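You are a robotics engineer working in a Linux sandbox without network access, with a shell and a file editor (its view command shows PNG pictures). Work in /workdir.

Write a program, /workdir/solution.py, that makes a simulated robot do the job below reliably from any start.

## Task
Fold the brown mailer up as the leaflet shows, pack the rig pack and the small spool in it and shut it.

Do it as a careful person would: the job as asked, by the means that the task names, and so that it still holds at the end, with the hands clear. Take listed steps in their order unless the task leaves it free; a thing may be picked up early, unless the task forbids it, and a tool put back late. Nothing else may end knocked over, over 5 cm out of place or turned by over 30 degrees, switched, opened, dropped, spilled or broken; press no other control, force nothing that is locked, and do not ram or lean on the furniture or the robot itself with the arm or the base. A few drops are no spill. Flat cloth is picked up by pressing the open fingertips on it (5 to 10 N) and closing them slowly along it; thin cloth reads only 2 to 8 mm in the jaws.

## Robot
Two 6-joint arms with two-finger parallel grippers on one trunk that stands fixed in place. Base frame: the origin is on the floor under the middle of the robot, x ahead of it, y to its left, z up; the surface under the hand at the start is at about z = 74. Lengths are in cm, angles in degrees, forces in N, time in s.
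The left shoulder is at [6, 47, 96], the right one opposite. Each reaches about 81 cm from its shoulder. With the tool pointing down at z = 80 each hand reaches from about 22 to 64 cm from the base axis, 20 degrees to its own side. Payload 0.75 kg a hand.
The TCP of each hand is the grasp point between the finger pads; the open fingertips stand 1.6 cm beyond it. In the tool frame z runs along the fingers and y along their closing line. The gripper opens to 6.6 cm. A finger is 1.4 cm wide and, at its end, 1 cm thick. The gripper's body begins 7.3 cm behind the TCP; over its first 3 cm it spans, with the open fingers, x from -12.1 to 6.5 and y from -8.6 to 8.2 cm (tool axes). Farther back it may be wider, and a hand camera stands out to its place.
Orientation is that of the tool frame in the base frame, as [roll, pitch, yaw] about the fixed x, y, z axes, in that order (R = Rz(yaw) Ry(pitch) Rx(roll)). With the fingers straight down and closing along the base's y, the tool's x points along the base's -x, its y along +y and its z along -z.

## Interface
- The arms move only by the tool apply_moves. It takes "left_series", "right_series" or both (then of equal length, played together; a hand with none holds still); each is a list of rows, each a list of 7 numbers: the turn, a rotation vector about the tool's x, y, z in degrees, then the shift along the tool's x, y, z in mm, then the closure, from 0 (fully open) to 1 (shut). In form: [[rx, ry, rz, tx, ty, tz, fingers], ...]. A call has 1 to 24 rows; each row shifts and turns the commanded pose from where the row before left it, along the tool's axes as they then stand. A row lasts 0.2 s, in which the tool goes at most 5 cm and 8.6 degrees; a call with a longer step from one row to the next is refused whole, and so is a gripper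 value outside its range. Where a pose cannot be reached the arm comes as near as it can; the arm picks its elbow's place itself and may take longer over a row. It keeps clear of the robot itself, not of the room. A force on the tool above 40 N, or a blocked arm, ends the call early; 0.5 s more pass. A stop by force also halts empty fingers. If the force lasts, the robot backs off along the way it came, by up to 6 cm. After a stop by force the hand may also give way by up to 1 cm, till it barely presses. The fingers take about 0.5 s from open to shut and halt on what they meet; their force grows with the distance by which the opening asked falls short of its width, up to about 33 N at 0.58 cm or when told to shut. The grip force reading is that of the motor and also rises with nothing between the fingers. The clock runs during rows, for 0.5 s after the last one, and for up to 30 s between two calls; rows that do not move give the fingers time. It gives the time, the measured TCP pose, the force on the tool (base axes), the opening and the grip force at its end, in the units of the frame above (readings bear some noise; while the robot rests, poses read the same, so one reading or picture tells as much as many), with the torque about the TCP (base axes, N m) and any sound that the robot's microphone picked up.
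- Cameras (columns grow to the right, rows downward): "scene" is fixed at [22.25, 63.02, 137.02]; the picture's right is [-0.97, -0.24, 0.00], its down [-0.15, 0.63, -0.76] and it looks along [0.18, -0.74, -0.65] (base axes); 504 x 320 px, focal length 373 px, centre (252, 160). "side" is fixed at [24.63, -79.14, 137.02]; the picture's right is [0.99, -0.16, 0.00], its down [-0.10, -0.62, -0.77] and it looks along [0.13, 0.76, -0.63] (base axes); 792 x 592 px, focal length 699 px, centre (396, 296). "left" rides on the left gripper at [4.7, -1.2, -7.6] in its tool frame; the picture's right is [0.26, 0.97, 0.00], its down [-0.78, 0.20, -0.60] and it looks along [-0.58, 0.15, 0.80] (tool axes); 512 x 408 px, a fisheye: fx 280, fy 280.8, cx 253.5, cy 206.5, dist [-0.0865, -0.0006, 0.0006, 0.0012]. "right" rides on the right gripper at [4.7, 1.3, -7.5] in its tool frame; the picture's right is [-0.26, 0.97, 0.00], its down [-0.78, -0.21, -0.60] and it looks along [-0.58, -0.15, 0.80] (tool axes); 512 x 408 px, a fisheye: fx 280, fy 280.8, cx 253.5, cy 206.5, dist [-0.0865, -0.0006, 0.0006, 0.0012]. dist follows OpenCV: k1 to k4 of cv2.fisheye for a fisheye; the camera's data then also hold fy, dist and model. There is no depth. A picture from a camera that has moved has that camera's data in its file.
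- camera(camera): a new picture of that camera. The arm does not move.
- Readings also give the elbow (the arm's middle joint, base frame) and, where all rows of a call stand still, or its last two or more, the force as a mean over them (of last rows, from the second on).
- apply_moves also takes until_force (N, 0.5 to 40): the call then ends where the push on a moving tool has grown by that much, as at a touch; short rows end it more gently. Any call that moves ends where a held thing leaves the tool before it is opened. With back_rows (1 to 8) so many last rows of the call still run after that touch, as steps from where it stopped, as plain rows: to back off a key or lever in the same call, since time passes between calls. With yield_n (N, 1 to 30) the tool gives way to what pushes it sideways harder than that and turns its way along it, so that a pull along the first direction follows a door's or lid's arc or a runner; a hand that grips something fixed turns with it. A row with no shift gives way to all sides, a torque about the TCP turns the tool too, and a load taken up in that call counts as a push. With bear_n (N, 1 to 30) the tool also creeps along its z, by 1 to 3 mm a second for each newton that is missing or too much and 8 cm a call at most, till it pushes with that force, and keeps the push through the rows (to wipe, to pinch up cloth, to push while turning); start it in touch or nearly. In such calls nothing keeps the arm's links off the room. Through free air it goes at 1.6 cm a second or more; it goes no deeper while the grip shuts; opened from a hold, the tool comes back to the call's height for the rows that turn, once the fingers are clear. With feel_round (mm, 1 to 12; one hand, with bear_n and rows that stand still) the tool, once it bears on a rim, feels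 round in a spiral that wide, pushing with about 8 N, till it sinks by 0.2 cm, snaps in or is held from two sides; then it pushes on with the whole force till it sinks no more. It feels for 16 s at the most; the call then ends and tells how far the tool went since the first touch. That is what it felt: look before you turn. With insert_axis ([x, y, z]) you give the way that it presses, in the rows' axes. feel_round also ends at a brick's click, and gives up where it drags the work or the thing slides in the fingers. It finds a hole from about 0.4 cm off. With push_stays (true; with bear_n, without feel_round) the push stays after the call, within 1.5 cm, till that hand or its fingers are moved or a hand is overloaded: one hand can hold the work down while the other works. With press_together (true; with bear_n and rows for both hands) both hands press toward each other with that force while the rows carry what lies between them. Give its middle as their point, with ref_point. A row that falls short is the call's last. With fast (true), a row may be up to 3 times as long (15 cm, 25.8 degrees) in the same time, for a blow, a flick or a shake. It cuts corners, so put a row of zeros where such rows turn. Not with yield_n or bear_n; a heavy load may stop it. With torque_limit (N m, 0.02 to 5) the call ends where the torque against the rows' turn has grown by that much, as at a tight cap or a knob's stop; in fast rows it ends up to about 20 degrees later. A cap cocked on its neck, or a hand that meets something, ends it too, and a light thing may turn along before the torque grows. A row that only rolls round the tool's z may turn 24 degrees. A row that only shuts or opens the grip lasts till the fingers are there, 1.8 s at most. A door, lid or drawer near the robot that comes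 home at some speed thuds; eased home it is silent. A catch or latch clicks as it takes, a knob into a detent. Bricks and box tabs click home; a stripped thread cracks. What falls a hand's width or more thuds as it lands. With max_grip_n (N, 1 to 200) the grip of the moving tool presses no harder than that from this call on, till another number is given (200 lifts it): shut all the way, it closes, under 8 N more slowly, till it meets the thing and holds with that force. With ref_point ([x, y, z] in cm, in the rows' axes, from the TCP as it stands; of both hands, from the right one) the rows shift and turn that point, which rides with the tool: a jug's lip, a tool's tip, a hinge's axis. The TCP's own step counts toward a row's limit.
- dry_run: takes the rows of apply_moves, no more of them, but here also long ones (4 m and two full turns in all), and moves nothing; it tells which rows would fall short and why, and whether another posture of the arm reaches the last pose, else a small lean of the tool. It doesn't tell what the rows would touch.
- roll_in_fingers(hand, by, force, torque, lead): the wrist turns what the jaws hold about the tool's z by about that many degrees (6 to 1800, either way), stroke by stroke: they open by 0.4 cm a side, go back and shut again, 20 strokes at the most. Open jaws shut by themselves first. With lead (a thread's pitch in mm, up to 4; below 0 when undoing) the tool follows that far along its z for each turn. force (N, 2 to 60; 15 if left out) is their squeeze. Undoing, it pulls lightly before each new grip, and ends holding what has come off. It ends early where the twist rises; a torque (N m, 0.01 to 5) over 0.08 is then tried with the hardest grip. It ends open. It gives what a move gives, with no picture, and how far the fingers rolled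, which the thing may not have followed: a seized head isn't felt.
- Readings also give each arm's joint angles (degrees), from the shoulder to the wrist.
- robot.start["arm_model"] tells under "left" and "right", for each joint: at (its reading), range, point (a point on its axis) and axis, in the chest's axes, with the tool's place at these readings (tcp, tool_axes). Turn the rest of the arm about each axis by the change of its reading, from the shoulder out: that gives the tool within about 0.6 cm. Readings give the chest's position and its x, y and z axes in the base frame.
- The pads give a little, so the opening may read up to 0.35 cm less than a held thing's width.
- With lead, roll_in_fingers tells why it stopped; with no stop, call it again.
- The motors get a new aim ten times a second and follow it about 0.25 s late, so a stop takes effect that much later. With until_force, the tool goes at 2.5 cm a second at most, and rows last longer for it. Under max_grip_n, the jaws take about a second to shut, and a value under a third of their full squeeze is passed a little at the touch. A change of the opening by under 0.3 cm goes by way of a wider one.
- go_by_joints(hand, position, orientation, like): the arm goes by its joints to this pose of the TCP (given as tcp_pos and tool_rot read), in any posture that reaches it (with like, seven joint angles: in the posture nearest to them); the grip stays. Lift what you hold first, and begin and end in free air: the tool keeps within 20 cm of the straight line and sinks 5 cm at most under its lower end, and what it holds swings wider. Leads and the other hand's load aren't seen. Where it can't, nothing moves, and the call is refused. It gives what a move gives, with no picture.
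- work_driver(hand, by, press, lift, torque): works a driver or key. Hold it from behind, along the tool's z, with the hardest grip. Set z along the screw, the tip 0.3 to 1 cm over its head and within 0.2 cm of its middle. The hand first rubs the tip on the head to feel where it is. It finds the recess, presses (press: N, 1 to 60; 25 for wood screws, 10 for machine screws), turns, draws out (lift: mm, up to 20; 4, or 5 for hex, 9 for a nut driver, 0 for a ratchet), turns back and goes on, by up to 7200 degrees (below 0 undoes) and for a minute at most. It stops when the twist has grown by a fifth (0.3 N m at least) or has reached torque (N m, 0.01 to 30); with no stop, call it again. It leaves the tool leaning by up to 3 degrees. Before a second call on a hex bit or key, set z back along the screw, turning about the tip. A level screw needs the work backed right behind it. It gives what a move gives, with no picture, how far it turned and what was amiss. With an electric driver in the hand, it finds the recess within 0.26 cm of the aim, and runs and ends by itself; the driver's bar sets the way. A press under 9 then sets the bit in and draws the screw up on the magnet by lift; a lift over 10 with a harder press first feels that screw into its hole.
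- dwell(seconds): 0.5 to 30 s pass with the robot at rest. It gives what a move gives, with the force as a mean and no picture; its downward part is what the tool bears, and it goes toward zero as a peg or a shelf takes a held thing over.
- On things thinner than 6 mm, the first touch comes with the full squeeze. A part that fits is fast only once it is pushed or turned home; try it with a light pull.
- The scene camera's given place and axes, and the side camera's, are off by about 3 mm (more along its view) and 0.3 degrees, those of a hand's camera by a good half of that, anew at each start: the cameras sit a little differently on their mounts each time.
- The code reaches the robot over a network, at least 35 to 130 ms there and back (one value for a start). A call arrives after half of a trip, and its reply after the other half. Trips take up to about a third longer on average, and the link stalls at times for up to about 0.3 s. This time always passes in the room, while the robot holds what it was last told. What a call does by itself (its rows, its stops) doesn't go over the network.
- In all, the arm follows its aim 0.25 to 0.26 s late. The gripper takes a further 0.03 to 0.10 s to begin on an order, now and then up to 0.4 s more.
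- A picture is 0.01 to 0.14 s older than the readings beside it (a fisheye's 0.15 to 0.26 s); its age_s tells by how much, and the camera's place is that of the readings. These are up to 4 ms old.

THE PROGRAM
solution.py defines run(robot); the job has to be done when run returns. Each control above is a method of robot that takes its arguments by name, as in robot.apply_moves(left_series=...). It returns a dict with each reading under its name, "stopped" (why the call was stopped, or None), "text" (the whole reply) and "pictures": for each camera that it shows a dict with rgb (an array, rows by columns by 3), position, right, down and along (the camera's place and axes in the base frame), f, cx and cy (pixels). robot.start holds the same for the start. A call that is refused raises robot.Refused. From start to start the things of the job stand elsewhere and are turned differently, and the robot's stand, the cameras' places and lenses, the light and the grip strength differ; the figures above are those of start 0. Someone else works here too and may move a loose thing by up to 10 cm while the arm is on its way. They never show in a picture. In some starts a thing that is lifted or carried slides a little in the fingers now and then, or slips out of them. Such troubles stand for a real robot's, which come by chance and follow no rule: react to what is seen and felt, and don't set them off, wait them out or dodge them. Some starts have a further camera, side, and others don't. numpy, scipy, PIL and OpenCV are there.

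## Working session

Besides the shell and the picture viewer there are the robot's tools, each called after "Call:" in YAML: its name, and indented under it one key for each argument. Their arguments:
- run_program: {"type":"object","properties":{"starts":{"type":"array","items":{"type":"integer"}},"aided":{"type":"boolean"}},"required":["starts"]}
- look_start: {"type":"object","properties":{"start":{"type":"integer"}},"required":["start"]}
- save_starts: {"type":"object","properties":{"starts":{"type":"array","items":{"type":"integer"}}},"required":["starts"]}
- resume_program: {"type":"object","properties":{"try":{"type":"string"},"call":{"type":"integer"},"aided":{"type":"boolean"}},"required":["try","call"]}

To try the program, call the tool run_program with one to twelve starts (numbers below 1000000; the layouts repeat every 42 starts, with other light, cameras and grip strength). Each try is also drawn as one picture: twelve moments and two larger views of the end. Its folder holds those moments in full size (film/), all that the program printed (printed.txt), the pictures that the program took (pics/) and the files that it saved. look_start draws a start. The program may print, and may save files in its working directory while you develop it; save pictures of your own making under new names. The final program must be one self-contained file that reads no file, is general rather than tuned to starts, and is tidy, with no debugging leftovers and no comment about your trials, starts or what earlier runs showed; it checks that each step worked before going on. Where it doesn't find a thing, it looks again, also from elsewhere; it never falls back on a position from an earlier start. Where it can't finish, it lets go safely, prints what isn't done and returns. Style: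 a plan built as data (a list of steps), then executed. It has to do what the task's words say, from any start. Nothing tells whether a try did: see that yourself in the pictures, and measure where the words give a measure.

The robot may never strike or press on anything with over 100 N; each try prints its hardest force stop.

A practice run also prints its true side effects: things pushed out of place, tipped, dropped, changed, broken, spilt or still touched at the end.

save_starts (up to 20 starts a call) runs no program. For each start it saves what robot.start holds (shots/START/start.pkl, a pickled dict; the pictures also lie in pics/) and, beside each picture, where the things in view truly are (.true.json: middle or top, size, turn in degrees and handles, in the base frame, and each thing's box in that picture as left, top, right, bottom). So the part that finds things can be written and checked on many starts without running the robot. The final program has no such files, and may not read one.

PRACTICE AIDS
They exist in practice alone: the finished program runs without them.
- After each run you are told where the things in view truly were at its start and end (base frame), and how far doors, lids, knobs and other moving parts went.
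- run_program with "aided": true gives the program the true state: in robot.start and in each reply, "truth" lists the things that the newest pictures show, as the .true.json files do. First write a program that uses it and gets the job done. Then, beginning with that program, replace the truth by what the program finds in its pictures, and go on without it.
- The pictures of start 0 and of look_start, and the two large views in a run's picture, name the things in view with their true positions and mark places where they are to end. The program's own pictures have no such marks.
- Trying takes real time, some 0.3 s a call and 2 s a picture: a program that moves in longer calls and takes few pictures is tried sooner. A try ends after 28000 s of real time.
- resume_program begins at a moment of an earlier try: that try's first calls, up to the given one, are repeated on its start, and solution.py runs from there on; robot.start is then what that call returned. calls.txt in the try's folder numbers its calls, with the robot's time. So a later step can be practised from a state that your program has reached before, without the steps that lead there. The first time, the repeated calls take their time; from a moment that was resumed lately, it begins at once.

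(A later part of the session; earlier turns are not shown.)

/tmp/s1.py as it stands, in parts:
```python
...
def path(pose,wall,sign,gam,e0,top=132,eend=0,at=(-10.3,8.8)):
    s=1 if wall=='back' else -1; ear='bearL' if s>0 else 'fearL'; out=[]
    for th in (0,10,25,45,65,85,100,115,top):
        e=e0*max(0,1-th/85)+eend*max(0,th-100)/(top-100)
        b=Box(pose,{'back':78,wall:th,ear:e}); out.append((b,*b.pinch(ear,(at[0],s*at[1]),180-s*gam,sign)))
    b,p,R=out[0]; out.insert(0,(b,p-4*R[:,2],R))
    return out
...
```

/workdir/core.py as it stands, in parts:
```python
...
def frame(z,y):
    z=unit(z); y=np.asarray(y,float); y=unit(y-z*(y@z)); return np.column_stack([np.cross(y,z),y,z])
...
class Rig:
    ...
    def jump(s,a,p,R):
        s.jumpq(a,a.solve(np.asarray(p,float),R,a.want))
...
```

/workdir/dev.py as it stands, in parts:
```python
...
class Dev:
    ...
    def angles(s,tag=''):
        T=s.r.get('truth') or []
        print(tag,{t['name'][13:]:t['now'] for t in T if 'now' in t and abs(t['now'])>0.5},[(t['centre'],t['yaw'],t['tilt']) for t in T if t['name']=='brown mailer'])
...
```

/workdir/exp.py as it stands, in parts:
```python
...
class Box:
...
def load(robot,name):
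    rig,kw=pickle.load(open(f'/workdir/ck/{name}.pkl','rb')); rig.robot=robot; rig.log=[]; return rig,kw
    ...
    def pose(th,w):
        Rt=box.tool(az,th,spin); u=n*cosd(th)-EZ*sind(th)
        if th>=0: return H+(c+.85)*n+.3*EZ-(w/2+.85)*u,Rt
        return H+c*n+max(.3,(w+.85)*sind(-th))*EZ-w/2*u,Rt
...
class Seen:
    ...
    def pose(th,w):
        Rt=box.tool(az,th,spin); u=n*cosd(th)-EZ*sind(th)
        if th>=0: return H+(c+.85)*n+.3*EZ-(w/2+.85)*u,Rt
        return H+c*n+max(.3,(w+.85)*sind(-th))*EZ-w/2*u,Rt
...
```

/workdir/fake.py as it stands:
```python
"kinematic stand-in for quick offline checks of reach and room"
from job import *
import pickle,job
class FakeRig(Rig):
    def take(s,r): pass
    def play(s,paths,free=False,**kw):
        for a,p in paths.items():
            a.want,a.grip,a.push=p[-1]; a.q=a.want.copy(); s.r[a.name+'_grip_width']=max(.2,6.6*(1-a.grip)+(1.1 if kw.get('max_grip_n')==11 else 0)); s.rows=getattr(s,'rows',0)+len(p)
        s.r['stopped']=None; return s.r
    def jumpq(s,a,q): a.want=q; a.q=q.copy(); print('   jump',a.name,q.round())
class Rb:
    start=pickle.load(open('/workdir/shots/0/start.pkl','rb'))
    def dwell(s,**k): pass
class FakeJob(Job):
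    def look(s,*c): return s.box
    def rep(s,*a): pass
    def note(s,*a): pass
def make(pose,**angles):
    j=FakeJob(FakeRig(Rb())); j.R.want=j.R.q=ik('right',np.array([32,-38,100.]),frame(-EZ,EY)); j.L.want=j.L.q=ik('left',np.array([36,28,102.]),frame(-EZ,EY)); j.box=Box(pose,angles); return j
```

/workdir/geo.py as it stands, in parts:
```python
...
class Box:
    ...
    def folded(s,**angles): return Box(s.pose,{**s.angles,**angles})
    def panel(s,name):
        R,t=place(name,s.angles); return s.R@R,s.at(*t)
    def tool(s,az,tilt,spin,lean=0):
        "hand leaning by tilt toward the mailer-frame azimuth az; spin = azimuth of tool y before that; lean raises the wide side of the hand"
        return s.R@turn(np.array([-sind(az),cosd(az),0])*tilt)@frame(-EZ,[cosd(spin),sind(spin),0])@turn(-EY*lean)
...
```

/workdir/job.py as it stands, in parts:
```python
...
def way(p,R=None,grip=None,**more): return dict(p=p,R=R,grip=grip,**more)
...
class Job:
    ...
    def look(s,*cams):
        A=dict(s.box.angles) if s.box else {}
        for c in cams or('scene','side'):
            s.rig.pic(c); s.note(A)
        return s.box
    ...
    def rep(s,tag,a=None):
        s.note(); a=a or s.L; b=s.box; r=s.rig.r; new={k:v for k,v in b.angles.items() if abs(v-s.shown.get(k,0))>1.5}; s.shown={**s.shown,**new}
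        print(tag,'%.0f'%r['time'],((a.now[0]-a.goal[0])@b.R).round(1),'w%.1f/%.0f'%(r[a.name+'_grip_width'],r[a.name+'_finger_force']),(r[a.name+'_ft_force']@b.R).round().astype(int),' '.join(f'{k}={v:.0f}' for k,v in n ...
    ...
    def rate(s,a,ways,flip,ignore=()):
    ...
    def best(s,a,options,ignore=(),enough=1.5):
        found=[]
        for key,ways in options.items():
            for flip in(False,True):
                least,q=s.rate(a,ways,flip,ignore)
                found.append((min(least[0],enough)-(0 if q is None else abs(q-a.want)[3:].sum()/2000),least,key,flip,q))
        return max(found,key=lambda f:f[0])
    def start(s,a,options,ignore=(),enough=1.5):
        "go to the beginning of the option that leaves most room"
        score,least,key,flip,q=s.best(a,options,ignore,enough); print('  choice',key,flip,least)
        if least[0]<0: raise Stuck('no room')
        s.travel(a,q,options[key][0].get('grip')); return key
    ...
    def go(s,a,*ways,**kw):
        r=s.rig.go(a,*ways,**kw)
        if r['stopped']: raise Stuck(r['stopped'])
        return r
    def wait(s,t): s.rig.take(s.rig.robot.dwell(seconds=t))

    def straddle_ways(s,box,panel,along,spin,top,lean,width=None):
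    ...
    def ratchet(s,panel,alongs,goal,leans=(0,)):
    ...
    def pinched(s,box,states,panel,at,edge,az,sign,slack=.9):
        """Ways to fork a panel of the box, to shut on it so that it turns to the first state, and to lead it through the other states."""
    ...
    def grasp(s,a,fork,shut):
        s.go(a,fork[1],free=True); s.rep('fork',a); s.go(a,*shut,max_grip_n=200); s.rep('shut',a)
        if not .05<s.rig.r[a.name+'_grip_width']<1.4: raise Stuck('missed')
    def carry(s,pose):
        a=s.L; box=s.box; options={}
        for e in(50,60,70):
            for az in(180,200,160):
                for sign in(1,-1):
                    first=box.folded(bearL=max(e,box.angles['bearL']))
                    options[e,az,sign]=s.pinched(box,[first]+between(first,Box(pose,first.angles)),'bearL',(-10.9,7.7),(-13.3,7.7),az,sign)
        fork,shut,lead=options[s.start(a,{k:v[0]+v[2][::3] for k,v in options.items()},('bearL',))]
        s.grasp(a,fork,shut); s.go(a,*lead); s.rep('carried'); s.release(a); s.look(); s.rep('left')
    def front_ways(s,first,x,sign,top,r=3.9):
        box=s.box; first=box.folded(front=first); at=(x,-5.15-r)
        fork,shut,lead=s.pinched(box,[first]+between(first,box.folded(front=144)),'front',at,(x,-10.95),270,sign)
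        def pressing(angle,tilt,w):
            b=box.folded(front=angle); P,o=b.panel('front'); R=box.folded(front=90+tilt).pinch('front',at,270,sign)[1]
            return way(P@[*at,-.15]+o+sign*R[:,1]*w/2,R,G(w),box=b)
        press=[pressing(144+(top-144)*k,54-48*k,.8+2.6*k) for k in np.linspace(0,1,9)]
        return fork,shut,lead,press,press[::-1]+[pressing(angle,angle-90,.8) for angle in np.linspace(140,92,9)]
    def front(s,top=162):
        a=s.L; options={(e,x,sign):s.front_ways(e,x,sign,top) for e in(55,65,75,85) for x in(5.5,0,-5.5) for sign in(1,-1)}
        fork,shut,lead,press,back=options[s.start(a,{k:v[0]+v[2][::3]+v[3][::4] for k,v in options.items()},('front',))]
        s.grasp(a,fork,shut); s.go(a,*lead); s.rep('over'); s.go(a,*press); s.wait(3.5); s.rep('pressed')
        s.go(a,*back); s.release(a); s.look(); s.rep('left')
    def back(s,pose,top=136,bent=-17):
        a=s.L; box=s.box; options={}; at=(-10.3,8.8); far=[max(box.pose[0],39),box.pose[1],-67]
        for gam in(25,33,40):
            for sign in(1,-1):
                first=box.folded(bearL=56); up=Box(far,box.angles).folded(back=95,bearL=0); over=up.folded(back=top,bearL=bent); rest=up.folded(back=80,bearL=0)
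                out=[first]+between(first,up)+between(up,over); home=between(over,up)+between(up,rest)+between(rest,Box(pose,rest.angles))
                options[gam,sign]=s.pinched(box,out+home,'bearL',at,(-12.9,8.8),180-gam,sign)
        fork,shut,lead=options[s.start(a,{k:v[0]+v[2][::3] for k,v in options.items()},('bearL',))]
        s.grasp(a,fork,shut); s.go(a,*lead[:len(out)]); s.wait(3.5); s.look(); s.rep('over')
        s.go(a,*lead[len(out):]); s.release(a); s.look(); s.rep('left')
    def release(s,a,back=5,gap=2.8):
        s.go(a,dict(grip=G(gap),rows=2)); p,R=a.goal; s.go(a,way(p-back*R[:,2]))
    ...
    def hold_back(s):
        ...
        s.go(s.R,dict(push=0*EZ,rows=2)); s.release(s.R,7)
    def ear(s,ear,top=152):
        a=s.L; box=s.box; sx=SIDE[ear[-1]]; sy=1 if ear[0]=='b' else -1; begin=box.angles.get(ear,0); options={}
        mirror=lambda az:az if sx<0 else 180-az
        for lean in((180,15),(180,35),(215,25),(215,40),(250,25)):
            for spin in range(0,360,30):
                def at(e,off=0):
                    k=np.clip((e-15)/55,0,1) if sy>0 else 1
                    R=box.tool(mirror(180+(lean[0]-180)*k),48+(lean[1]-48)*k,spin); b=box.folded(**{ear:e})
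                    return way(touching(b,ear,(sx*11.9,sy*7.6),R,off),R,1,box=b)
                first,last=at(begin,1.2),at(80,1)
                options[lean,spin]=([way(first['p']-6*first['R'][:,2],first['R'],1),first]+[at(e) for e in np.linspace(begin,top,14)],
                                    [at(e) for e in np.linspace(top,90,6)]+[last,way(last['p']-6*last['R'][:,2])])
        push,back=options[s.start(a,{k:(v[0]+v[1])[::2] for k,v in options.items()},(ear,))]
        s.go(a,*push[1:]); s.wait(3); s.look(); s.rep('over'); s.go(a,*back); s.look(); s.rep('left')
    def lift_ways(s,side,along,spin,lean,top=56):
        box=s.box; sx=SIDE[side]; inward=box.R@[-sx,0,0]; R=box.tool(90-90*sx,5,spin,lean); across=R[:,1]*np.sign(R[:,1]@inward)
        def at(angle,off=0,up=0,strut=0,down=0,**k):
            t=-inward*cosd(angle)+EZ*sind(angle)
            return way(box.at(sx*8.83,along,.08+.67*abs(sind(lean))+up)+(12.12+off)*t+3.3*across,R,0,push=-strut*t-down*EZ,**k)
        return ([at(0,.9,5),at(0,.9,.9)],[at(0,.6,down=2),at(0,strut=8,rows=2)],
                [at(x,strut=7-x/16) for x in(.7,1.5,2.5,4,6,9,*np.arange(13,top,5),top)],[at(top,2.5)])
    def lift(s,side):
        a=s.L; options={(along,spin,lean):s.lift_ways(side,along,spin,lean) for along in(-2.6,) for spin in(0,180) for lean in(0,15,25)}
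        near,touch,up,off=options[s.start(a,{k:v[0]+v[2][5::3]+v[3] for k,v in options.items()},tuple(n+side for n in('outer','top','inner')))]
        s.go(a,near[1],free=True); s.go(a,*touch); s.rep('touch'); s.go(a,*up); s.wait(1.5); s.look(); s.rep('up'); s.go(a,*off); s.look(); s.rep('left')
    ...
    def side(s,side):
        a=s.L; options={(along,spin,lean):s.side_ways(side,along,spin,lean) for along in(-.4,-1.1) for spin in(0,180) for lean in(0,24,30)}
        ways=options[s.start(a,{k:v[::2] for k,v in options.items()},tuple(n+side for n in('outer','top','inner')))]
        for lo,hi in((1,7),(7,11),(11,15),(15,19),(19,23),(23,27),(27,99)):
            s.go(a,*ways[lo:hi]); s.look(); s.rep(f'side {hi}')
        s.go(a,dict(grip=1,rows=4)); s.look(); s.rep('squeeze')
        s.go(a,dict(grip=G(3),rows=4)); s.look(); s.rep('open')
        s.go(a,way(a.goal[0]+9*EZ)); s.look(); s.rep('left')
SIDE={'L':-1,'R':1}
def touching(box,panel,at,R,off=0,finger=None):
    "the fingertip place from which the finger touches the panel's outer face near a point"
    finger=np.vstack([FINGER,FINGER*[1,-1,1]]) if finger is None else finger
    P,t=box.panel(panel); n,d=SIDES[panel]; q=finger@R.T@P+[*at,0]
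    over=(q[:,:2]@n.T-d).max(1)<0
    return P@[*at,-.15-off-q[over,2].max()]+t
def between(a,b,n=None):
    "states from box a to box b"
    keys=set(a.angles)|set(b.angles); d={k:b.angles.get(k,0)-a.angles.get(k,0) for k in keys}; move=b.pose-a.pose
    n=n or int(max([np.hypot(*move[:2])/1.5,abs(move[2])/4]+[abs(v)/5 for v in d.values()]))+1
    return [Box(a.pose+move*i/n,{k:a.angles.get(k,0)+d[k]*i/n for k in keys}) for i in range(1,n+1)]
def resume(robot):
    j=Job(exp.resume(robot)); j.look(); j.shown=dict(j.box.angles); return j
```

```bash
cd /workdir; python - <<'E'
s=open('job.py').read()
i=s.index("    def back(s,"); j=s.index("    def release(s,")
s=s[:i]+'''    def back_ways(s,pose,ear,x,gam,sign,top=136,bent=-17):
        box=s.box; far=[max(box.pose[0],39),box.pose[1],-67]
        first=box.folded(bearL=max(ear,box.angles['bearL'])); up=Box(far,box.angles).folded(back=95,bearL=0); over=up.folded(back=top,bearL=bent); rest=up.folded(back=80,bearL=0)
        out=[first]+between(first,up)+between(up,over); home=between(over,up)+between(up,rest)+between(rest,Box(pose,rest.angles))
        fork,shut,lead=s.pinched(box,out+home,'bearL',(x,8.6),(-13.1,8.6),180-gam,sign,.7)
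        return fork,shut,lead[:len(out)],lead[len(out):]
    def back(s,pose):
        a=s.L; options={(ear,x,gam,sign):s.back_ways(pose,ear,x,gam,sign) for ear in(58,70) for x in(-10.4,-10.9) for gam in(25,33,40) for sign in(1,-1)}
        fork,shut,out,home=options[s.start(a,{k:v[0]+v[2][::3]+v[2][-1:]+v[3][-1:] for k,v in options.items()},('bearL',))]
        s.grasp(a,fork,shut); s.go(a,*out); s.wait(3.5); s.look(); s.rep('over')
        s.go(a,*home); s.release(a); s.look(); s.rep('left')
'''+s[j:]
open('job.py','w').write(s)
E
cat > /tmp/s5.py <<'E'
import sys; sys.path.insert(0,'/workdir')
from fake import *
for e in(42,54):
  j=make((37.7,20.8,-63),front=93,bearL=e); j.foot=66
  for ear in(58,70,82):
    for x in(-10.4,-10.9):
      o=[]
      for gam in(20,28,36,44):
        for sign in(1,-1):
          v=j.back_ways((37,14,-85),ear,x,gam,sign); w=v[0]+v[2][::3]+v[2][-1:]+v[3][-1:]
          for f in(False,True):
            r=j.rate(j.L,w,f,('bearL',))[0]
            if r[0]>-.5: o.append((gam,sign,int(f),float(r[0]),r[1]))
      print(e,ear,x,o)
E
time python /tmp/s5.py
```

```text
42 58 -10.4 [(20, -1, 1, -0.2, 'table'), (28, -1, 1, -0.2, 'table'), (36, 1, 0, -0.3, 'table'), (36, -1, 1, -0.3, 'table'), (44, 1, 0, -0.4, 'table'), (44, -1, 1, -0.4, 'table')]
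42 58 -10.9 [(20, -1, 1, 0.3, 'table'), (28, -1, 1, 0.2, 'table'), (36, 1, 0, 0.1, 'table'), (36, -1, 1, 0.1, 'table'), (44, 1, 0, 0.1, 'table'), (44, -1, 1, -0.0, 'table')]
42 70 -10.4 []
42 70 -10.9 []
42 82 -10.4 []
42 82 -10.9 []
54 58 -10.4 [(20, -1, 1, 0.2, 'innerL'), (28, -1, 1, 0.4, 'table'), (36, 1, 0, 0.3, 'table'), (36, -1, 1, 0.3, 'table'), (44, 1, 0, 0.2, 'joints'), (44, -1, 1, 0.1, 'table')]
54 58 -10.9 [(20, -1, 1, 0.3, 'table'), (28, -1, 1, 0.8, 'table'), (36, 1, 0, 0.3, 'table'), (36, -1, 1, 0.6, 'joints'), (44, 1, 0, 0.3, 'joints'), (44, -1, 1, 0.3, 'joints')]
54 70 -10.4 []
54 70 -10.9 []
54 82 -10.4 []
54 82 -10.9 []
real	0m6.804s
user	0m6.895s
sys	0m0.108s
```

```bash
cd /workdir; sed -i 's/for ear in(58,70) for x in(-10.4,-10.9) for gam in(25,33,40)/for ear in(58,) for x in(-10.9,) for gam in(22,28,36)/' job.py; cat > solution.py <<'E'
import sys; sys.path.insert(0,'/workdir')
from job import *
def run(robot):
    j=resume(robot); j.foot=66
    try:
        j.ratchet('front',(5.5,-5.5),33); j.front(); j.back((37,14,-85)); print('CALL',j.rig.calls)
    except Stuck as e: print('STUCK',e); j.look()
E
```

```text
(no output)
```

Call:
resume_program:
  try: "039_start0"
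  call: 110
  aided: true

```text
start 0: the program ran to its end; ended at 186 s after 16 calls; force stops 0; side effects: none; picture: runs/045_start0/film.png
truly, at the start (base frame, cm): brown mailer middle [35.6, 3.3, 74.1], turned -72.0 degrees; rig pack middle [41.0, -31.7, 75.7], turned -92.0 degrees; brown mailer inside top [36.0, 3.5, 74.3], turned -72.0 degrees; small spool middle [31.7, -31.4, 75.7], turned -92.0 degrees; brown mailer back wall middle [43.3, 5.8, 74.1], turned to -0.0 degrees (shut 90.0, open 0.0); brown mailer front wall middle [28.0, 0.9, 74.1], turned to 0.0 degrees (shut 90.0, open 0.0); brown mailer left outer wall middle [32.1, 14.5, 74.1], turned to -0.0 degrees (shut 90.0, open 0.0); blue beaded hook middle [41.2, -47.6, 75.6], turned -96.0 degrees; brown mailer left back ear middle [39.9, 16.0, 74.1], turned to 0.0 degrees (shut 90.0, open 0.0); brown mailer left front ear middle [24.8, 11.2, 74.1], turned to -0.0 degrees (shut 90.0, open 0.0); red beaded hook middle [50.9, -46.2, 75.6], turned -76.0 degrees; brown mailer left wall top middle [31.1, 17.6, 74.1], turned to -0.0 degrees (shut 90.0, open 0.0); yellow beaded hook middle [32.7, -45.8, 75.6], turned -82.0 degrees; brown mailer right outer wall middle [39.2, -7.9, 74.1], turned to -0.0 degrees (shut 90.0, open 0.0); order board middle [36.5, -31.6, 74.4], turned -92.0 degrees; brown mailer right back ear middle [46.4, -4.5, 74.1], turned to 0.0 degrees (shut 90.0, open 0.0)
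truly, at the end (base frame, cm): brown mailer middle [40.2, 21.7, 74.2], turned -60.0 degrees; rig pack middle [41.0, -31.7, 75.7], turned -92.0 degrees; brown mailer inside top [40.5, 21.9, 74.3], turned -60.0 degrees; small spool middle [31.7, -31.4, 75.7], turned -92.0 degrees; brown mailer front wall middle [33.7, 18.0, 75.9], turned to 38.2 degrees (shut 90.0, open 0.0); brown mailer right front ear middle [39.1, 8.7, 75.9], turned to 0.9 degrees (shut 90.0, open 0.0); brown mailer left front ear middle [28.5, 27.4, 75.9], turned to 0.0 degrees (shut 90.0, open 0.0); brown mailer right outer wall middle [45.9, 11.5, 74.2], turned to 0.3 degrees (shut 90.0, open 0.0); brown mailer left outer wall middle [34.4, 31.9, 74.2], turned to 0.0 degrees (shut 90.0, open 0.0); brown mailer back wall middle [47.2, 25.7, 74.1], turned to 0.0 degrees (shut 90.0, open 0.0); brown mailer right wall top middle [47.5, 8.6, 74.2], turned to 0.0 degrees (shut 90.0, open 0.0); brown mailer left wall top middle [32.8, 34.7, 74.2], turned to -0.0 degrees (shut 90.0, open 0.0); brown mailer left back ear middle [42.0, 34.4, 75.7], turned to 41.8 degrees (shut 90.0, open 0.0); brown mailer right back ear middle [52.3, 16.2, 74.2], turned to 0.8 degrees (shut 90.0, open 0.0); brown mailer right inner wall middle [49.1, 5.9, 74.2], turned to -0.0 degrees (shut 90.0, open 0.0); brown mailer left inner wall middle [31.2, 37.5, 74.2], turned to -0.0 degrees (shut 90.0, open 0.0)
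truly, parts that move: brown mailer back wall turns from 90 (shut) to 0 (open) degrees: -0 at the start, -0 to -0 on the way, 0 at the end; brown mailer front wall turns from 90 (shut) to 0 (open) degrees: 0 at the start, 0 to 79.5 on the way, 38.2 at the end; brown mailer left outer wall turns from 90 (shut) to 0 (open) degrees: -0 at the start, -0 to 0.5 on the way, 0 at the end; brown mailer left back ear turns from 90 (shut) to 0 (open) degrees: 0 at the start, 0 to 41.9 on the way, 41.8 at the end; brown mailer left front ear turns from 90 (shut) to 0 (open) degrees: -0 at the start, -0 to -0 on the way, 0 at the end; brown mailer left wall top turns from 90 (shut) to 0 (open) degrees: -0 at the start, -0 to -0 on the way, -0 at the end; brown mailer right outer wall turns from 90 (shut) to 0 (open) degrees: -0 at the start, -0 to 0.5 on the way, 0.3 at the end; brown mailer right back ear turns from 90 (shut) to 0 (open) degrees: 0 at the start, 0 to 0.8 on the way, 0.8 at the end
  choice (5.5, 0, 41, 0) False (np.float64(3.9), 'joints')
up 174 [-0.2 -0.2 -0.4] w4.7/0 [-2 -4 16] front=80 [ 37.6  20.7 -63. ] 
left 177 [0.1 0.  0.1] w6.6/0 [-1  0 -2] front=38 [ 38.9  21.2 -61. ] 
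  choice (85, 0, 1) False (1.3, 'back')
fork 182 [-0.  -0.1  0.2] w4.2/0 [1 0 1]  [ 38.9  21.2 -61. ] 
shut 186 [0.3 0.1 0.4] w0.0/26 [-2  0  0]  [ 40.2  21.7 -60. ] 
STUCK missed
```

```bash
cd /workdir
sed -i "s/for e in(55,65,75,85) for x in(5.5,0,-5.5)/for e in(s.box.angles['front']+20,) for x in(5.5,0,-5.5)/" job.py; tail -8 runs/045_start0/calls.txt; cat > solution.py <<'E'
import sys; sys.path.insert(0,'/workdir')
from job import *
def run(robot):
    j=resume(robot); j.foot=66
    try:
        j.ratchet('front',(5.5,-5.5),33); j.front(); j.back((37,14,-85)); print('CALL',j.rig.calls)
    except Stuck as e: print('STUCK',e); j.look()
E
```

```text
119 177.1 s apply_moves
120 177.3 s camera
121 177.4 s camera
122 180.8 s apply_moves
123 181.9 s apply_moves
124 185.7 s apply_moves
125 185.9 s camera
126 186.0 s camera
```

Call:
resume_program:
  try: "039_start0"
  call: 110
  aided: true

```text
start 0: the program ran to its end; ended at 242 s after 39 calls; force stops 0; side effects: none; picture: runs/046_start0/film.png
truly, at the start (base frame, cm): brown mailer middle [35.6, 3.3, 74.1], turned -72.0 degrees; rig pack middle [41.0, -31.7, 75.7], turned -92.0 degrees; brown mailer inside top [36.0, 3.5, 74.3], turned -72.0 degrees; small spool middle [31.7, -31.4, 75.7], turned -92.0 degrees; brown mailer back wall middle [43.3, 5.8, 74.1], turned to -0.0 degrees (shut 90.0, open 0.0); brown mailer front wall middle [28.0, 0.9, 74.1], turned to 0.0 degrees (shut 90.0, open 0.0); brown mailer left outer wall middle [32.1, 14.5, 74.1], turned to -0.0 degrees (shut 90.0, open 0.0); blue beaded hook middle [41.2, -47.6, 75.6], turned -96.0 degrees; brown mailer left back ear middle [39.9, 16.0, 74.1], turned to 0.0 degrees (shut 90.0, open 0.0); brown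 mailer left front ear middle [24.8, 11.2, 74.1], turned to -0.0 degrees (shut 90.0, open 0.0); red beaded hook middle [50.9, -46.2, 75.6], turned -76.0 degrees; brown mailer left wall top middle [31.1, 17.6, 74.1], turned to -0.0 degrees (shut 90.0, open 0.0); yellow beaded hook middle [32.7, -45.8, 75.6], turned -82.0 degrees; brown mailer right outer wall middle [39.2, -7.9, 74.1], turned to -0.0 degrees (shut 90.0, open 0.0); order board middle [36.5, -31.6, 74.4], turned -92.0 degrees; brown mailer right back ear middle [46.4, -4.5, 74.1], turned to 0.0 degrees (shut 90.0, open 0.0)
truly, at the end (base frame, cm): brown mailer middle [37.2, 14.2, 74.1], turned -88.0 degrees; rig pack middle [41.0, -31.7, 75.7], turned -92.0 degrees; brown mailer inside top [37.6, 14.2, 74.3], turned -88.0 degrees; small spool middle [31.7, -31.4, 75.7], turned -92.0 degrees; brown mailer left back ear middle [42.5, 25.1, 76.8], turned to 2.1 degrees (shut 90.0, open 0.0); brown mailer left lid wing middle [43.9, 24.1, 84.8], turned to 23.2 degrees (shut 90.0, open 0.0); brown mailer left wall top middle [36.6, 29.1, 74.2], turned to 0.1 degrees (shut 90.0, open 0.0); brown mailer left inner wall middle [36.5, 32.3, 74.3], turned to -0.0 degrees (shut 90.0, open 0.0); brown mailer left outer wall middle [36.7, 25.9, 74.2], turned to 0.9 degrees (shut 90.0, open 0.0); brown mailer left front ear middle [30.8, 24.6, 76.8], turned to -1.2 degrees (shut 90.0, open 0.0); brown mailer lid middle [45.1, 14.5, 84.6], turned to 0.0 degrees (shut 90.0, open 0.0); brown mailer back wall middle [43.1, 14.4, 77.0], turned to 75.4 degrees (shut 90.0, open 0.0); brown mailer tuck flap middle [47.0, 14.6, 91.9], turned to 0.3 degrees (shut 90.0, open 0.0); brown mailer front wall middle [31.2, 13.9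, 76.9], turned to 73.0 degrees (shut 90.0, open 0.0); brown mailer right lid wing middle [45.5, 4.7, 84.6], turned to 0.5 degrees (shut 90.0, open 0.0); brown mailer right back ear middle [43.6, 3.7, 76.8], turned to -1.3 degrees (shut 90.0, open 0.0)
truly, parts that move: brown mailer back wall turns from 90 (shut) to 0 (open) degrees: -0 at the start, -0 to 136 on the way, 75.4 at the end; brown mailer front wall turns from 90 (shut) to 0 (open) degrees: 0 at the start, 0 to 139.4 on the way, 73 at the end; brown mailer left outer wall turns from 90 (shut) to 0 (open) degrees: -0 at the start, -0.1 to 1.2 on the way, 0.9 at the end; brown mailer left back ear turns from 90 (shut) to 0 (open) degrees: 0 at the start, -16.7 to 56.8 on the way, 2.1 at the end; brown mailer left front ear turns from 90 (shut) to 0 (open) degrees: -0 at the start, -4 to -0 on the way, -1.2 at the end; brown mailer left wall top turns from 90 (shut) to 0 (open) degrees: -0 at the start, -0 to 0.1 on the way, 0.1 at the end; brown mailer right outer wall turns from 90 (shut) to 0 (open) degrees: -0 at the start, -0 to 0.4 on the way, 0 at the end; brown mailer right back ear turns from 90 (shut) to 0 (open) degrees: 0 at the start, -2 to 0.8 on the way, -1.3 at the end
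  choice (5.5, 0, 41, 0) False (np.float64(3.9), 'joints')
up 174 [-0.2 -0.1 -0.4] w4.7/0 [-1 -4 15] front=81 [ 37.6  20.7 -63. ] 
left 177 [0.1 0.  0.1] w6.6/0 [-1  0 -2] front=39 [ 38.9  21.2 -61. ] 
  choice (59.0, 5.5, 1) False (np.float64(1.1), 'joints')
fork 181 [-0.  -0.2  0.1] w2.8/0 [1 0 1]  [ 38.9  21.2 -61. ] 
   !! ['stopped in row 7 (left hand): the held thing left the tool; the commanded pose is now the measured one']
shut 186 [0.1 0.2 0.2] w0.3/33 [-1  0 10] front=51 [ 40.   21.7 -61. ] 
over 191 [0.2 0.2 0.6] w0.3/33 [-4 -1  7] front=139 fearR=-4 fearL=-4 [ 39.3  21.  -62. ] 
pressed 197 [ 0.6 -0.2  0.9] w3.5/1 [ 3 -1  2] front=128 fearR=-1 fearL=-1 [ 40.9  21.5 -60. ] 
left 204 [-0.   0.2  0. ] w2.8/0 [ 0  0 -1] front=74 [ 39.9  21.  -61. ] 
  choice (58, -10.9, 36, 1) False (0.1, 'table')
fork 220 [-0.1  0.1 -0.1] w2.3/0 [-2  2  4] wingL=23 [ 39.9  21.  -61. ] 
shut 222 [0.1 0.2 0.2] w0.1/33 [ 0 -1 -2] bearL=57 [ 40.1  20.7 -62. ] TILT 1
over 235 [0.1 0.1 0.2] w0.2/33 [0 1 4] back=136 bearR=-2 bearL=-16 [ 40.8  21.  -67. ] TILT 1
left 242 [-0.1 -0.1  0.1] w2.8/0 [ 1  2 -2] back=75 bearL=2 [ 37.2  14.2 -88. ] 
CALL 39
```

```bash
cd /workdir
python - <<'E'
s=open('job.py').read()
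i=s.index("    def front_ways(s,"); j=s.index("    def back_ways(s,")
s=s[:i]+'''    def front(s,top=128):
        a=s.L; box=s.box; first=box.folded(front=box.angles['front']+20); over=box.folded(front=top); out=[first]+between(first,over)
        options={(x,sign):s.pinched(box,out+between(over,box.folded(front=75)),'front',(x,-8.6),(x,-10.95),270,sign) for x in(5.5,0,-5.5) for sign in(1,-1)}
        fork,shut,lead=options[s.start(a,{k:v[0]+v[2][::3] for k,v in options.items()},('front',))]
        s.grasp(a,fork,shut); s.go(a,*lead[:len(out)]); s.wait(2); s.rep('over'); s.go(a,*lead[len(out):]); s.release(a); s.look(); s.rep('left')
'''+s[j:]
i=s.index("    def ear(s,"); j=s.index("    def lift_ways(s,")
s=s[:i]+'''    def push_ways(s,panel,point,top,hand,rest):
        "the closed fingertips push a panel over to the angle top and let it come back; hand(angle) is the tool's orientation"
        def at(angle,off=0):
            b=s.box.folded(**{panel:angle}); R=hand(angle)
            return way(touching(b,panel,point,R,off),R,1,box=b)
        begin=s.box.angles.get(panel,0); first,last=at(begin,1.2),at(rest,1)
        return ([way(first['p']-6*first['R'][:,2],first['R'],1),first]+[at(e) for e in np.linspace(begin,top,14)],
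                [at(e) for e in np.linspace(top,rest+8,6)]+[last,way(last['p']-6*last['R'][:,2])])
    def push(s,panel,options):
        a=s.L; push,back=options[s.start(a,{k:v[0][::2]+v[0][-1:]+v[1][-1:] for k,v in options.items()},(panel,))]
        s.go(a,*push[1:]); s.wait(3); s.look(); s.rep('over'); s.go(a,*back); s.look(); s.rep('left')
    def crease(s,top=166):
        s.push('front',{(x,lean,spin):s.push_ways('front',(x,-9.5),top,lambda e:s.box.tool(*lean,spin),90) for x in(-3,) for lean in((270,10),(270,22),(180,15),(225,25)) for spin in range(0,360,30)})
    def ear(s,ear,top=152):
        sx=SIDE[ear[-1]]; sy=1 if ear[0]=='b' else -1; mirror=lambda az:az if sx<0 else 180-az; options={}
        for lean in((180,15),(180,35),(215,25),(215,40),(250,25)):
            for spin in range(0,360,30):
                def hand(e):
                    k=np.clip((e-15)/55,0,1) if sy>0 else 1
                    return s.box.tool(mirror(180+(lean[0]-180)*k),48+(lean[1]-48)*k,spin)
                options[lean,spin]=s.push_ways(ear,(sx*11.9,sy*7.6),top,hand,80)
        s.push(ear,options)
'''+s[j:]
open('job.py','w').write(s)
E
cat > /tmp/s3.py <<'E'
import sys; sys.path.insert(0,'/workdir')
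from fake import *
def t(f,*a):
    try: f(*a)
    except Exception as e: print('  FAIL',repr(e))
j=make((37.2,14.2,-88),front=73,back=75); j.foot=66
t(j.hold_back); j.box=j.box.folded(back=90); t(j.crease); j.box=j.box.folded(front=94); t(j.ear,'fearL'); j.box=j.box.folded(fearL=86); t(j.ear,'bearL'); j.box=j.box.folded(bearL=86)
t(j.lift,'L')
j.box=j.box.folded(outerL=17,innerL=3); t(j.side,'L')
E
time python /tmp/s3.py; tail -1 runs/046_start0/calls.txt
cat > solution.py <<'E'
import sys; sys.path.insert(0,'/workdir')
from job import *
def run(robot):
    j=resume(robot); j.foot=66
    try:
        j.hold_back(); j.crease(); j.ear('fearL'); j.ear('bearL'); print('CALL',j.rig.calls); j.lift('L'); j.side('L')
    except Stuck as e: print('STUCK',e); j.look()
E
```

```text
  choice (36, 1) False (np.float64(0.9), 'joints')
  choice (-3, (270, 10), 0) False (1.3, 'lid')
  choice ((180, 35), 210) False (1.0, 'wingL')
  choice ((215, 40), 210) False (1.0, 'wingL')
  choice (-2.6, 180, 0) False (np.float64(3.4), 'joints')
  tight travel -0.5
  choice (-1.1, 180, 30) False (np.float64(0.4), 'joints')
149 242.4 s camera
real	0m16.728s
user	0m16.292s
sys	0m0.112s
```

Call:
resume_program:
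  try: "046_start0"
  call: 149
  aided: true

```text
start 0: the program ran to its end; ended at 229 s after 6 calls; force stops 1, the hardest at 40 N; side effects: none; picture: runs/047_start0/film.png
truly, at the start (base frame, cm): brown mailer middle [35.6, 3.3, 74.1], turned -72.0 degrees; rig pack middle [41.0, -31.7, 75.7], turned -92.0 degrees; brown mailer inside top [36.0, 3.5, 74.3], turned -72.0 degrees; small spool middle [31.7, -31.4, 75.7], turned -92.0 degrees; brown mailer back wall middle [43.3, 5.8, 74.1], turned to -0.0 degrees (shut 90.0, open 0.0); brown mailer front wall middle [28.0, 0.9, 74.1], turned to 0.0 degrees (shut 90.0, open 0.0); brown mailer left outer wall middle [32.1, 14.5, 74.1], turned to -0.0 degrees (shut 90.0, open 0.0); blue beaded hook middle [41.2, -47.6, 75.6], turned -96.0 degrees; brown mailer left back ear middle [39.9, 16.0, 74.1], turned to 0.0 degrees (shut 90.0, open 0.0); brown mailer left front ear middle [24.8, 11.2, 74.1], turned to -0.0 degrees (shut 90.0, open 0.0); red beaded hook middle [50.9, -46.2, 75.6], turned -76.0 degrees; brown mailer left wall top middle [31.1, 17.6, 74.1], turned to -0.0 degrees (shut 90.0, open 0.0); yellow beaded hook middle [32.7, -45.8, 75.6], turned -82.0 degrees; brown mailer right outer wall middle [39.2, -7.9, 74.1], turned to -0.0 degrees (shut 90.0, open 0.0); order board middle [36.5, -31.6, 74.4], turned -92.0 degrees; brown mailer right back ear middle [46.4, -4.5, 74.1], turned to 0.0 degrees (shut 90.0, open 0.0)
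truly, at the end (base frame, cm): brown mailer middle [44.5, 21.6, 74.2], turned -60.0 degrees; rig pack middle [41.0, -31.7, 75.7], turned -92.0 degrees; brown mailer inside top [44.9, 21.8, 74.3], turned -60.0 degrees; small spool middle [31.7, -31.4, 75.7], turned -92.0 degrees; brown mailer back wall middle [51.5, 25.7, 74.2], turned to -0.0 degrees (shut 90.0, open 0.0); brown mailer front wall middle [39.4, 18.7, 76.9], turned to 73.6 degrees (shut 90.0, open 0.0); brown mailer right back ear middle [56.8, 16.3, 74.2], turned to 0.8 degrees (shut 90.0, open 0.0); brown mailer right outer wall middle [50.4, 11.5, 74.2], turned to 0.1 degrees (shut 90.0, open 0.0); brown mailer left back ear middle [46.3, 34.4, 75.6], turned to 41.6 degrees (shut 90.0, open 0.0); brown mailer right front ear middle [44.7, 9.4, 76.8], turned to -1.0 degrees (shut 90.0, open 0.0); brown mailer lid middle [58.4, 29.6, 74.1], turned to 0.0 degrees (shut 90.0, open 0.0); brown mailer left outer wall middle [38.7, 31.8, 74.2], turned to -0.0 degrees (shut 90.0, open 0.0); brown mailer left front ear middle [34.0, 28.0, 76.8], turned to -1.0 degrees (shut 90.0, open 0.0); brown mailer right wall top middle [52.0, 8.7, 74.2], turned to 0.0 degrees (shut 90.0, open 0.0); brown mailer right lid wing middle [63.3, 21.1, 74.2], turned to 0.5 degrees (shut 90.0, open 0.0); brown mailer left wall top middle [37.1, 34.6, 74.2], turned to 0.1 degrees (shut 90.0, open 0.0)
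truly, parts that move: brown mailer back wall turns from 90 (shut) to 0 (open) degrees: -0 at the start, -0.2 to 4.1 on the way, -0 at the end; brown mailer front wall turns from 90 (shut) to 0 (open) degrees: 0 at the start, 0 to 139.2 on the way, 73.6 at the end; brown mailer left outer wall turns from 90 (shut) to 0 (open) degrees: -0 at the start, -0 to 0.5 on the way, -0 at the end; brown mailer left back ear turns from 90 (shut) to 0 (open) degrees: 0 at the start, 0 to 41.9 on the way, 41.6 at the end; brown mailer left front ear turns from 90 (shut) to 0 (open) degrees: -0 at the start, -3.5 to -0 on the way, -1 at the end; brown mailer left wall top turns from 90 (shut) to 0 (open) degrees: -0 at the start, -0 to 0.1 on the way, 0.1 at the end; brown mailer right outer wall turns from 90 (shut) to 0 (open) degrees: -0 at the start, -0 to 0.5 on the way, 0.1 at the end; brown mailer right back ear turns from 90 (shut) to 0 (open) degrees: 0 at the start, 0 to 0.8 on the way, 0.8 at the end
  choice (28, 1) False (-9, 'reach')
STUCK no room
```

```bash
cd /workdir
cat > solution.py <<'E'
import sys; sys.path.insert(0,'/workdir')
from job import *
def run(robot):
    j=resume(robot); j.foot=66
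    try:
        j.ratchet('front',(5.5,-5.5),33); j.front(); j.back((37,14,-85)); print('CALL',j.rig.calls)
        j.hold_back(); j.crease(); j.ear('fearL'); j.ear('bearL'); print('CALL',j.rig.calls); j.lift('L'); j.side('L')
    except Stuck as e: print('STUCK',e); j.look()
E
```

```text
(no output)
```

Call:
resume_program:
  try: "039_start0"
  call: 110
  aided: true

```text
start 0: the program ran to its end; ended at 342 s after 118 calls; force stops 0; side effects: post box back is still touched; post box right back ear is still touched; picture: runs/048_start0/film.png
truly, at the start (base frame, cm): brown mailer middle [35.6, 3.3, 74.1], turned -72.0 degrees; rig pack middle [41.0, -31.7, 75.7], turned -92.0 degrees; brown mailer inside top [36.0, 3.5, 74.3], turned -72.0 degrees; small spool middle [31.7, -31.4, 75.7], turned -92.0 degrees; brown mailer back wall middle [43.3, 5.8, 74.1], turned to -0.0 degrees (shut 90.0, open 0.0); brown mailer front wall middle [28.0, 0.9, 74.1], turned to 0.0 degrees (shut 90.0, open 0.0); brown mailer left outer wall middle [32.1, 14.5, 74.1], turned to -0.0 degrees (shut 90.0, open 0.0); blue beaded hook middle [41.2, -47.6, 75.6], turned -96.0 degrees; brown mailer left back ear middle [39.9, 16.0, 74.1], turned to 0.0 degrees (shut 90.0, open 0.0); brown mailer left front ear middle [24.8, 11.2, 74.1], turned to -0.0 degrees (shut 90.0, open 0.0); red beaded hook middle [50.9, -46.2, 75.6], turned -76.0 degrees; brown mailer left wall top middle [31.1, 17.6, 74.1], turned to -0.0 degrees (shut 90.0, open 0.0); yellow beaded hook middle [32.7, -45.8, 75.6], turned -82.0 degrees; brown mailer right outer wall middle [39.2, -7.9, 74.1], turned to -0.0 degrees (shut 90.0, open 0.0); order board middle [36.5,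 -31.6, 74.4], turned -92.0 degrees; brown mailer right back ear middle [46.4, -4.5, 74.1], turned to 0.0 degrees (shut 90.0, open 0.0)
truly, at the end (base frame, cm): brown mailer middle [38.0, 13.3, 74.2], turned -86.0 degrees; rig pack middle [41.0, -31.7, 75.7], turned -92.0 degrees; brown mailer inside top [38.4, 13.4, 74.3], turned -86.0 degrees; small spool middle [31.7, -31.4, 75.7], turned -92.0 degrees; brown mailer right back ear middle [43.8, 3.0, 76.9], turned to 0.4 degrees (shut 90.0, open 0.0); brown mailer left lid wing middle [40.3, 21.8, 84.9], turned to 73.7 degrees (shut 90.0, open 0.0); brown mailer right lid wing middle [43.6, 3.9, 85.0], turned to 0.3 degrees (shut 90.0, open 0.0); brown mailer right outer wall middle [38.8, 1.6, 74.2], turned to 0.4 degrees (shut 90.0, open 0.0); brown mailer back wall middle [43.1, 13.7, 77.1], turned to 91.4 degrees (shut 90.0, open 0.0); brown mailer right wall top middle [39.1, -1.6, 74.2], turned to 0.1 degrees (shut 90.0, open 0.0); brown mailer left front ear middle [33.7, 22.7, 77.2], turned to 58.0 degrees (shut 90.0, open 0.0); brown mailer lid middle [42.9, 13.7, 84.9], turned to -0.0 degrees (shut 90.0, open 0.0); brown mailer left back ear middle [40.2, 22.0, 76.9], turned to 90.7 degrees (shut 90.0, open 0.0); brown mailer right front ear middle [32.5, 2.3, 76.8], turned to -18.8 degrees (shut 90.0, open 0.0); brown mailer tuck flap middle [42.7, 13.7, 92.5], turned to 0.3 degrees (shut 90.0, open 0.0); brown mailer right inner wall middle [39.3, -4.7, 74.2], turned to -0.1 degrees (shut 90.0, open 0.0)
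truly, parts that move: brown mailer back wall turns from 90 (shut) to 0 (open) degrees: -0 at the start, -0.1 to 135.2 on the way, 91.4 at the end; brown mailer front wall turns from 90 (shut) to 0 (open) degrees: 0 at the start, 0 to 152.7 on the way, 85.1 at the end; brown mailer left outer wall turns from 90 (shut) to 0 (open) degrees: -0 at the start, -0 to 0.7 on the way, 0.1 at the end; brown mailer left back ear turns from 90 (shut) to 0 (open) degrees: 0 at the start, -16.3 to 157.7 on the way, 90.7 at the end; brown mailer left front ear turns from 90 (shut) to 0 (open) degrees: -0 at the start, -41.5 to 130.2 on the way, 58 at the end; brown mailer left wall top turns from 90 (shut) to 0 (open) degrees: -0 at the start, -0 to 0.2 on the way, 0.2 at the end; brown mailer right outer wall turns from 90 (shut) to 0 (open) degrees: -0 at the start, -0 to 0.6 on the way, 0.4 at the end; brown mailer right back ear turns from 90 (shut) to 0 (open) degrees: 0 at the start, -1.4 to 1.2 on the way, 0.4 at the end
  -62. ] 
over 192 [0.4 0.6 0.8] w0.2/33 [-3  0  7] front=127 [ 38.8  20.3 -63. ] 
left 197 [ 0.1  0.  -0. ] w2.8/0 [-1  0 -2] front=70 [ 38.9  20.2 -62. ] 
  choice (58, -10.9, 22, -1) True (0.2, 'table')
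fork 206 [0.  0.  0.1] w2.3/0 [0 1 1] wingL=23 [ 38.9  20.2 -62. ] 
shut 208 [0.  0.  0.2] w0.2/33 [-1 -1  0] bearL=58 [ 39.1  19.9 -62. ] 
over 220 [0.1 0.2 0.4] w0.2/33 [ 1  0 -1] back=135 bearR=-1 bearL=-16 [ 40.1  20.2 -67. ] 
left 227 [0.1 0.2 0.2] w2.8/0 [ 0  2 -4] back=75 bearL=1 [ 37.5  14.  -86. ] 
CALL 39
  choice (28, 1) False (np.float64(0.3), 'joints')
fork 234 [-0.2 -0.1  0.1] w3.3/0 [ 4 -3  2]  [ 37.5  14.  -86. ] 
shut 236 [-0.1  0.1  0. ] w0.2/33 [-3  4  0]  [ 37.7  14.  -86. ] 
hold 238 [ 0. -0.  0.] w0.2/33 [-3  3 14] back=90 [ 37.6  13.8 -86. ] 
  choice (-3, (270, 10), 0) False (1.3, 'lid')
over 256 [0.5 0.1 0.9] w0.0/26 [-6 -9 18] front=153 fearR=-42 fearL=-42 [ 38.6  13.4 -89. ] 
left 259 [0.1 0.1 0.1] w0.0/26 [-1  0 -2] front=88 fearR=-19 fearL=-19 [ 38.6  13.4 -88. ] 
  choice ((215, 40), 120) True (0.5, 'robot')
over 277 [0.2 0.3 0. ] w0.0/26 [-2  0  1] front=82 bearR=0 [ 38.3  13.3 -87. ] 
left 279 [0.1 0.3 0.1] w0.0/26 [ 1  2 -2]  [ 38.3  13.3 -86. ] 
  choice ((215, 40), 180) True (0.7, 'wingL')
over 301 [ 0.   0.2 -0.2] w0.0/25 [-2 -3  1] front=72 fearL=70 bearL=158 wingL=130 [ 38.3  13.4 -87. ] 
left 303 [ 0.1  0.1 -0. ] w0.0/26 [ 2  2 -2] bearL=91 wingL=74 [ 38.3  13.4 -87. ] 
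CALL 76
  choice (-2.6, 180, 0) False (1.7, 'wingL')
  tight travel -0.19999999999999996
touch 310 [0.1 0.1 0.1] w6.6/0 [-9 -3  2]  [ 38.2  13.4 -87. ] 
up 316 [-0.  -0.1 -0.4] w6.6/0 [ 0  0 -2]  [ 38.2  13.3 -87. ] 
left 317 [0.1 0.3 0.1] w6.6/0 [ 0 -1 -2]  [ 38.2  13.3 -87. ] 
  choice (-1.1, 180, 30) False (np.float64(0.6), 'joints')
side 7 324 [0.1 0.1 0. ] w0.0/26 [ 1  1 -1]  [ 38.2  13.4 -87. ] 
side 11 326 [ 0.1  0.  -0. ] w2.5/0 [-2 -1  2]  [ 38.2  13.4 -87. ] 
side 15 328 [ 0.1 -0.  -0.1] w5.6/0 [-2 -1  1]  [ 38.2  13.4 -87. ] 
side 19 330 [ 0.2  0.  -0. ] w5.2/0 [-1 -2  1]  [ 38.2  13.4 -87. ] 
side 23 332 [0.2 0.2 0.1] w4.0/0 [-3 -1  2] front=74 [ 38.1  13.3 -86. ] 
side 27 334 [0.3 0.5 0.5] w2.6/1 [-4  3  7] front=81 fearL=72 [ 38.   13.3 -86. ] 
side 99 335 [0.2 0.5 0.4] w1.4/0 [2 3 8] front=84 fearL=66 [ 38.   13.3 -85. ] 
squeeze 337 [0.  0.6 0.4] w0.2/33 [-2  5 13] fearL=73 [ 37.9  13.3 -85. ] 
open 340 [0.1 0.4 0.3] w3.0/1 [0 3 7] fearL=56 [ 37.9  13.3 -85. ] 
left 341 [ 0.1 -0.1 -0. ] w3.0/0 [-1  1 -1] fearL=58 [ 38.   13.3 -86. ]
```

```bash
cd /workdir
python - <<'E'
s=open('job.py').read()
s=s.replace("[at(0,.6,down=2),at(0,strut=8,rows=2)]","[at(0,.6,down=5,rows=2),at(0,strut=8,down=5,rows=2),at(0,strut=8)]")
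s=s.replace("for c in cams or('scene','side'):","for c in cams or('scene','side','left'):")
i=s.index("    def carry(s,"); j=s.index("    def front(s,")
s=s[:i]+'''    def carry(s,pose):
        a=s.L; box=s.box; first=box.folded(bearL=box.angles['bearL']+20); bent=box.folded(bearL=104); there=Box(pose,bent.angles)
        states=[first]+between(first,bent)+between(bent,there)+between(there,there.folded(bearL=60))
        options={(az,sign):s.pinched(box,states,'bearL',(-11.1,7.7),(-13.3,7.7),az,sign) for az in(180,200,160) for sign in(1,-1)}
        fork,shut,lead=options[s.start(a,{k:v[0]+v[2][::3] for k,v in options.items()},('bearL',))]
        s.grasp(a,fork,shut); s.go(a,*lead); s.rep('carried'); s.release(a); s.look(); s.rep('left')
'''+s[j:]
s=s.replace("{k:v[0][::2]+v[0][-1:]+v[1][-1:] for k,v in options.items()},(panel,))]","{k:v[0]+v[1][-1:] for k,v in options.items()},(panel,))]")
s+='''
def fresh(robot,name='s1'):
    import pickle
    old,_=pickle.load(open(f'/workdir/ck/{name}.pkl','rb')); rig=Rig(robot)
    for h,a in rig.arms.items(): a.cal=old.arms[h].cal
    j=Job(rig); j.look(); j.shown=dict(j.box.angles); rig.jump(rig.R,[32,-38,100],frame(-EZ,EY)); return j
'''
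open('job.py','w').write(s)
E
cat > /tmp/s3.py <<'E'
import sys; sys.path.insert(0,'/workdir')
from fake import *
def t(f,*a):
    try: f(*a)
    except Exception as e: print('  FAIL',repr(e))
j=make((35.6,3.3,-72)); j.foot=66
for lean in(-15,0,15,25):
  for top in(41,30):
    print(lean,top,j.best(j.L,{(x,spin):sum(j.straddle_ways(j.box,'bearL',x,spin,top,lean),[]) for x in(7.6,) for spin in(0,180)},('bearL',))[1:4])
j.box=j.box.folded(bearL=41); t(j.carry,(35,20,-65))
E
time python /tmp/s3.py
```

```text
-15 41 ((np.float64(0.7), 'joints'), (7.6, 0), False)
-15 30 ((np.float64(2.9), 'joints'), (7.6, 0), False)
0 41 ((np.float64(-0.9), 'joints'), (7.6, 180), False)
0 30 ((np.float64(2.0), 'joints'), (7.6, 180), False)
15 41 ((np.float64(0.7), 'joints'), (7.6, 180), False)
15 30 ((np.float64(2.9), 'joints'), (7.6, 180), False)
25 41 ((np.float64(1.4), 'joints'), (7.6, 180), False)
25 30 ((np.float64(3.3), 'joints'), (7.6, 180), False)
  choice (180, -1) False (0.5, 'table')
real	0m3.141s
user	0m2.938s
sys	0m0.157s
```

```bash
cd /workdir; cat > solution.py <<'E'
import sys; sys.path.insert(0,'/workdir')
from job import *
def run(robot):
    j=fresh(robot); j.foot=66
    try:
        j.ratchet('bearL',(7.6,),35,(0,15)); j.carry((35,20,-65))
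        j.ratchet('front',(5.5,-5.5),33); j.front(136); j.back((37,14,-85)); print('CALL',j.rig.calls)
        j.hold_back(); j.ear('fearL'); j.ear('bearL'); print('CALL',j.rig.calls); j.lift('L'); j.side('L')
    except Stuck as e: print('STUCK',e); j.look()
E
```

```text
(no output)
```

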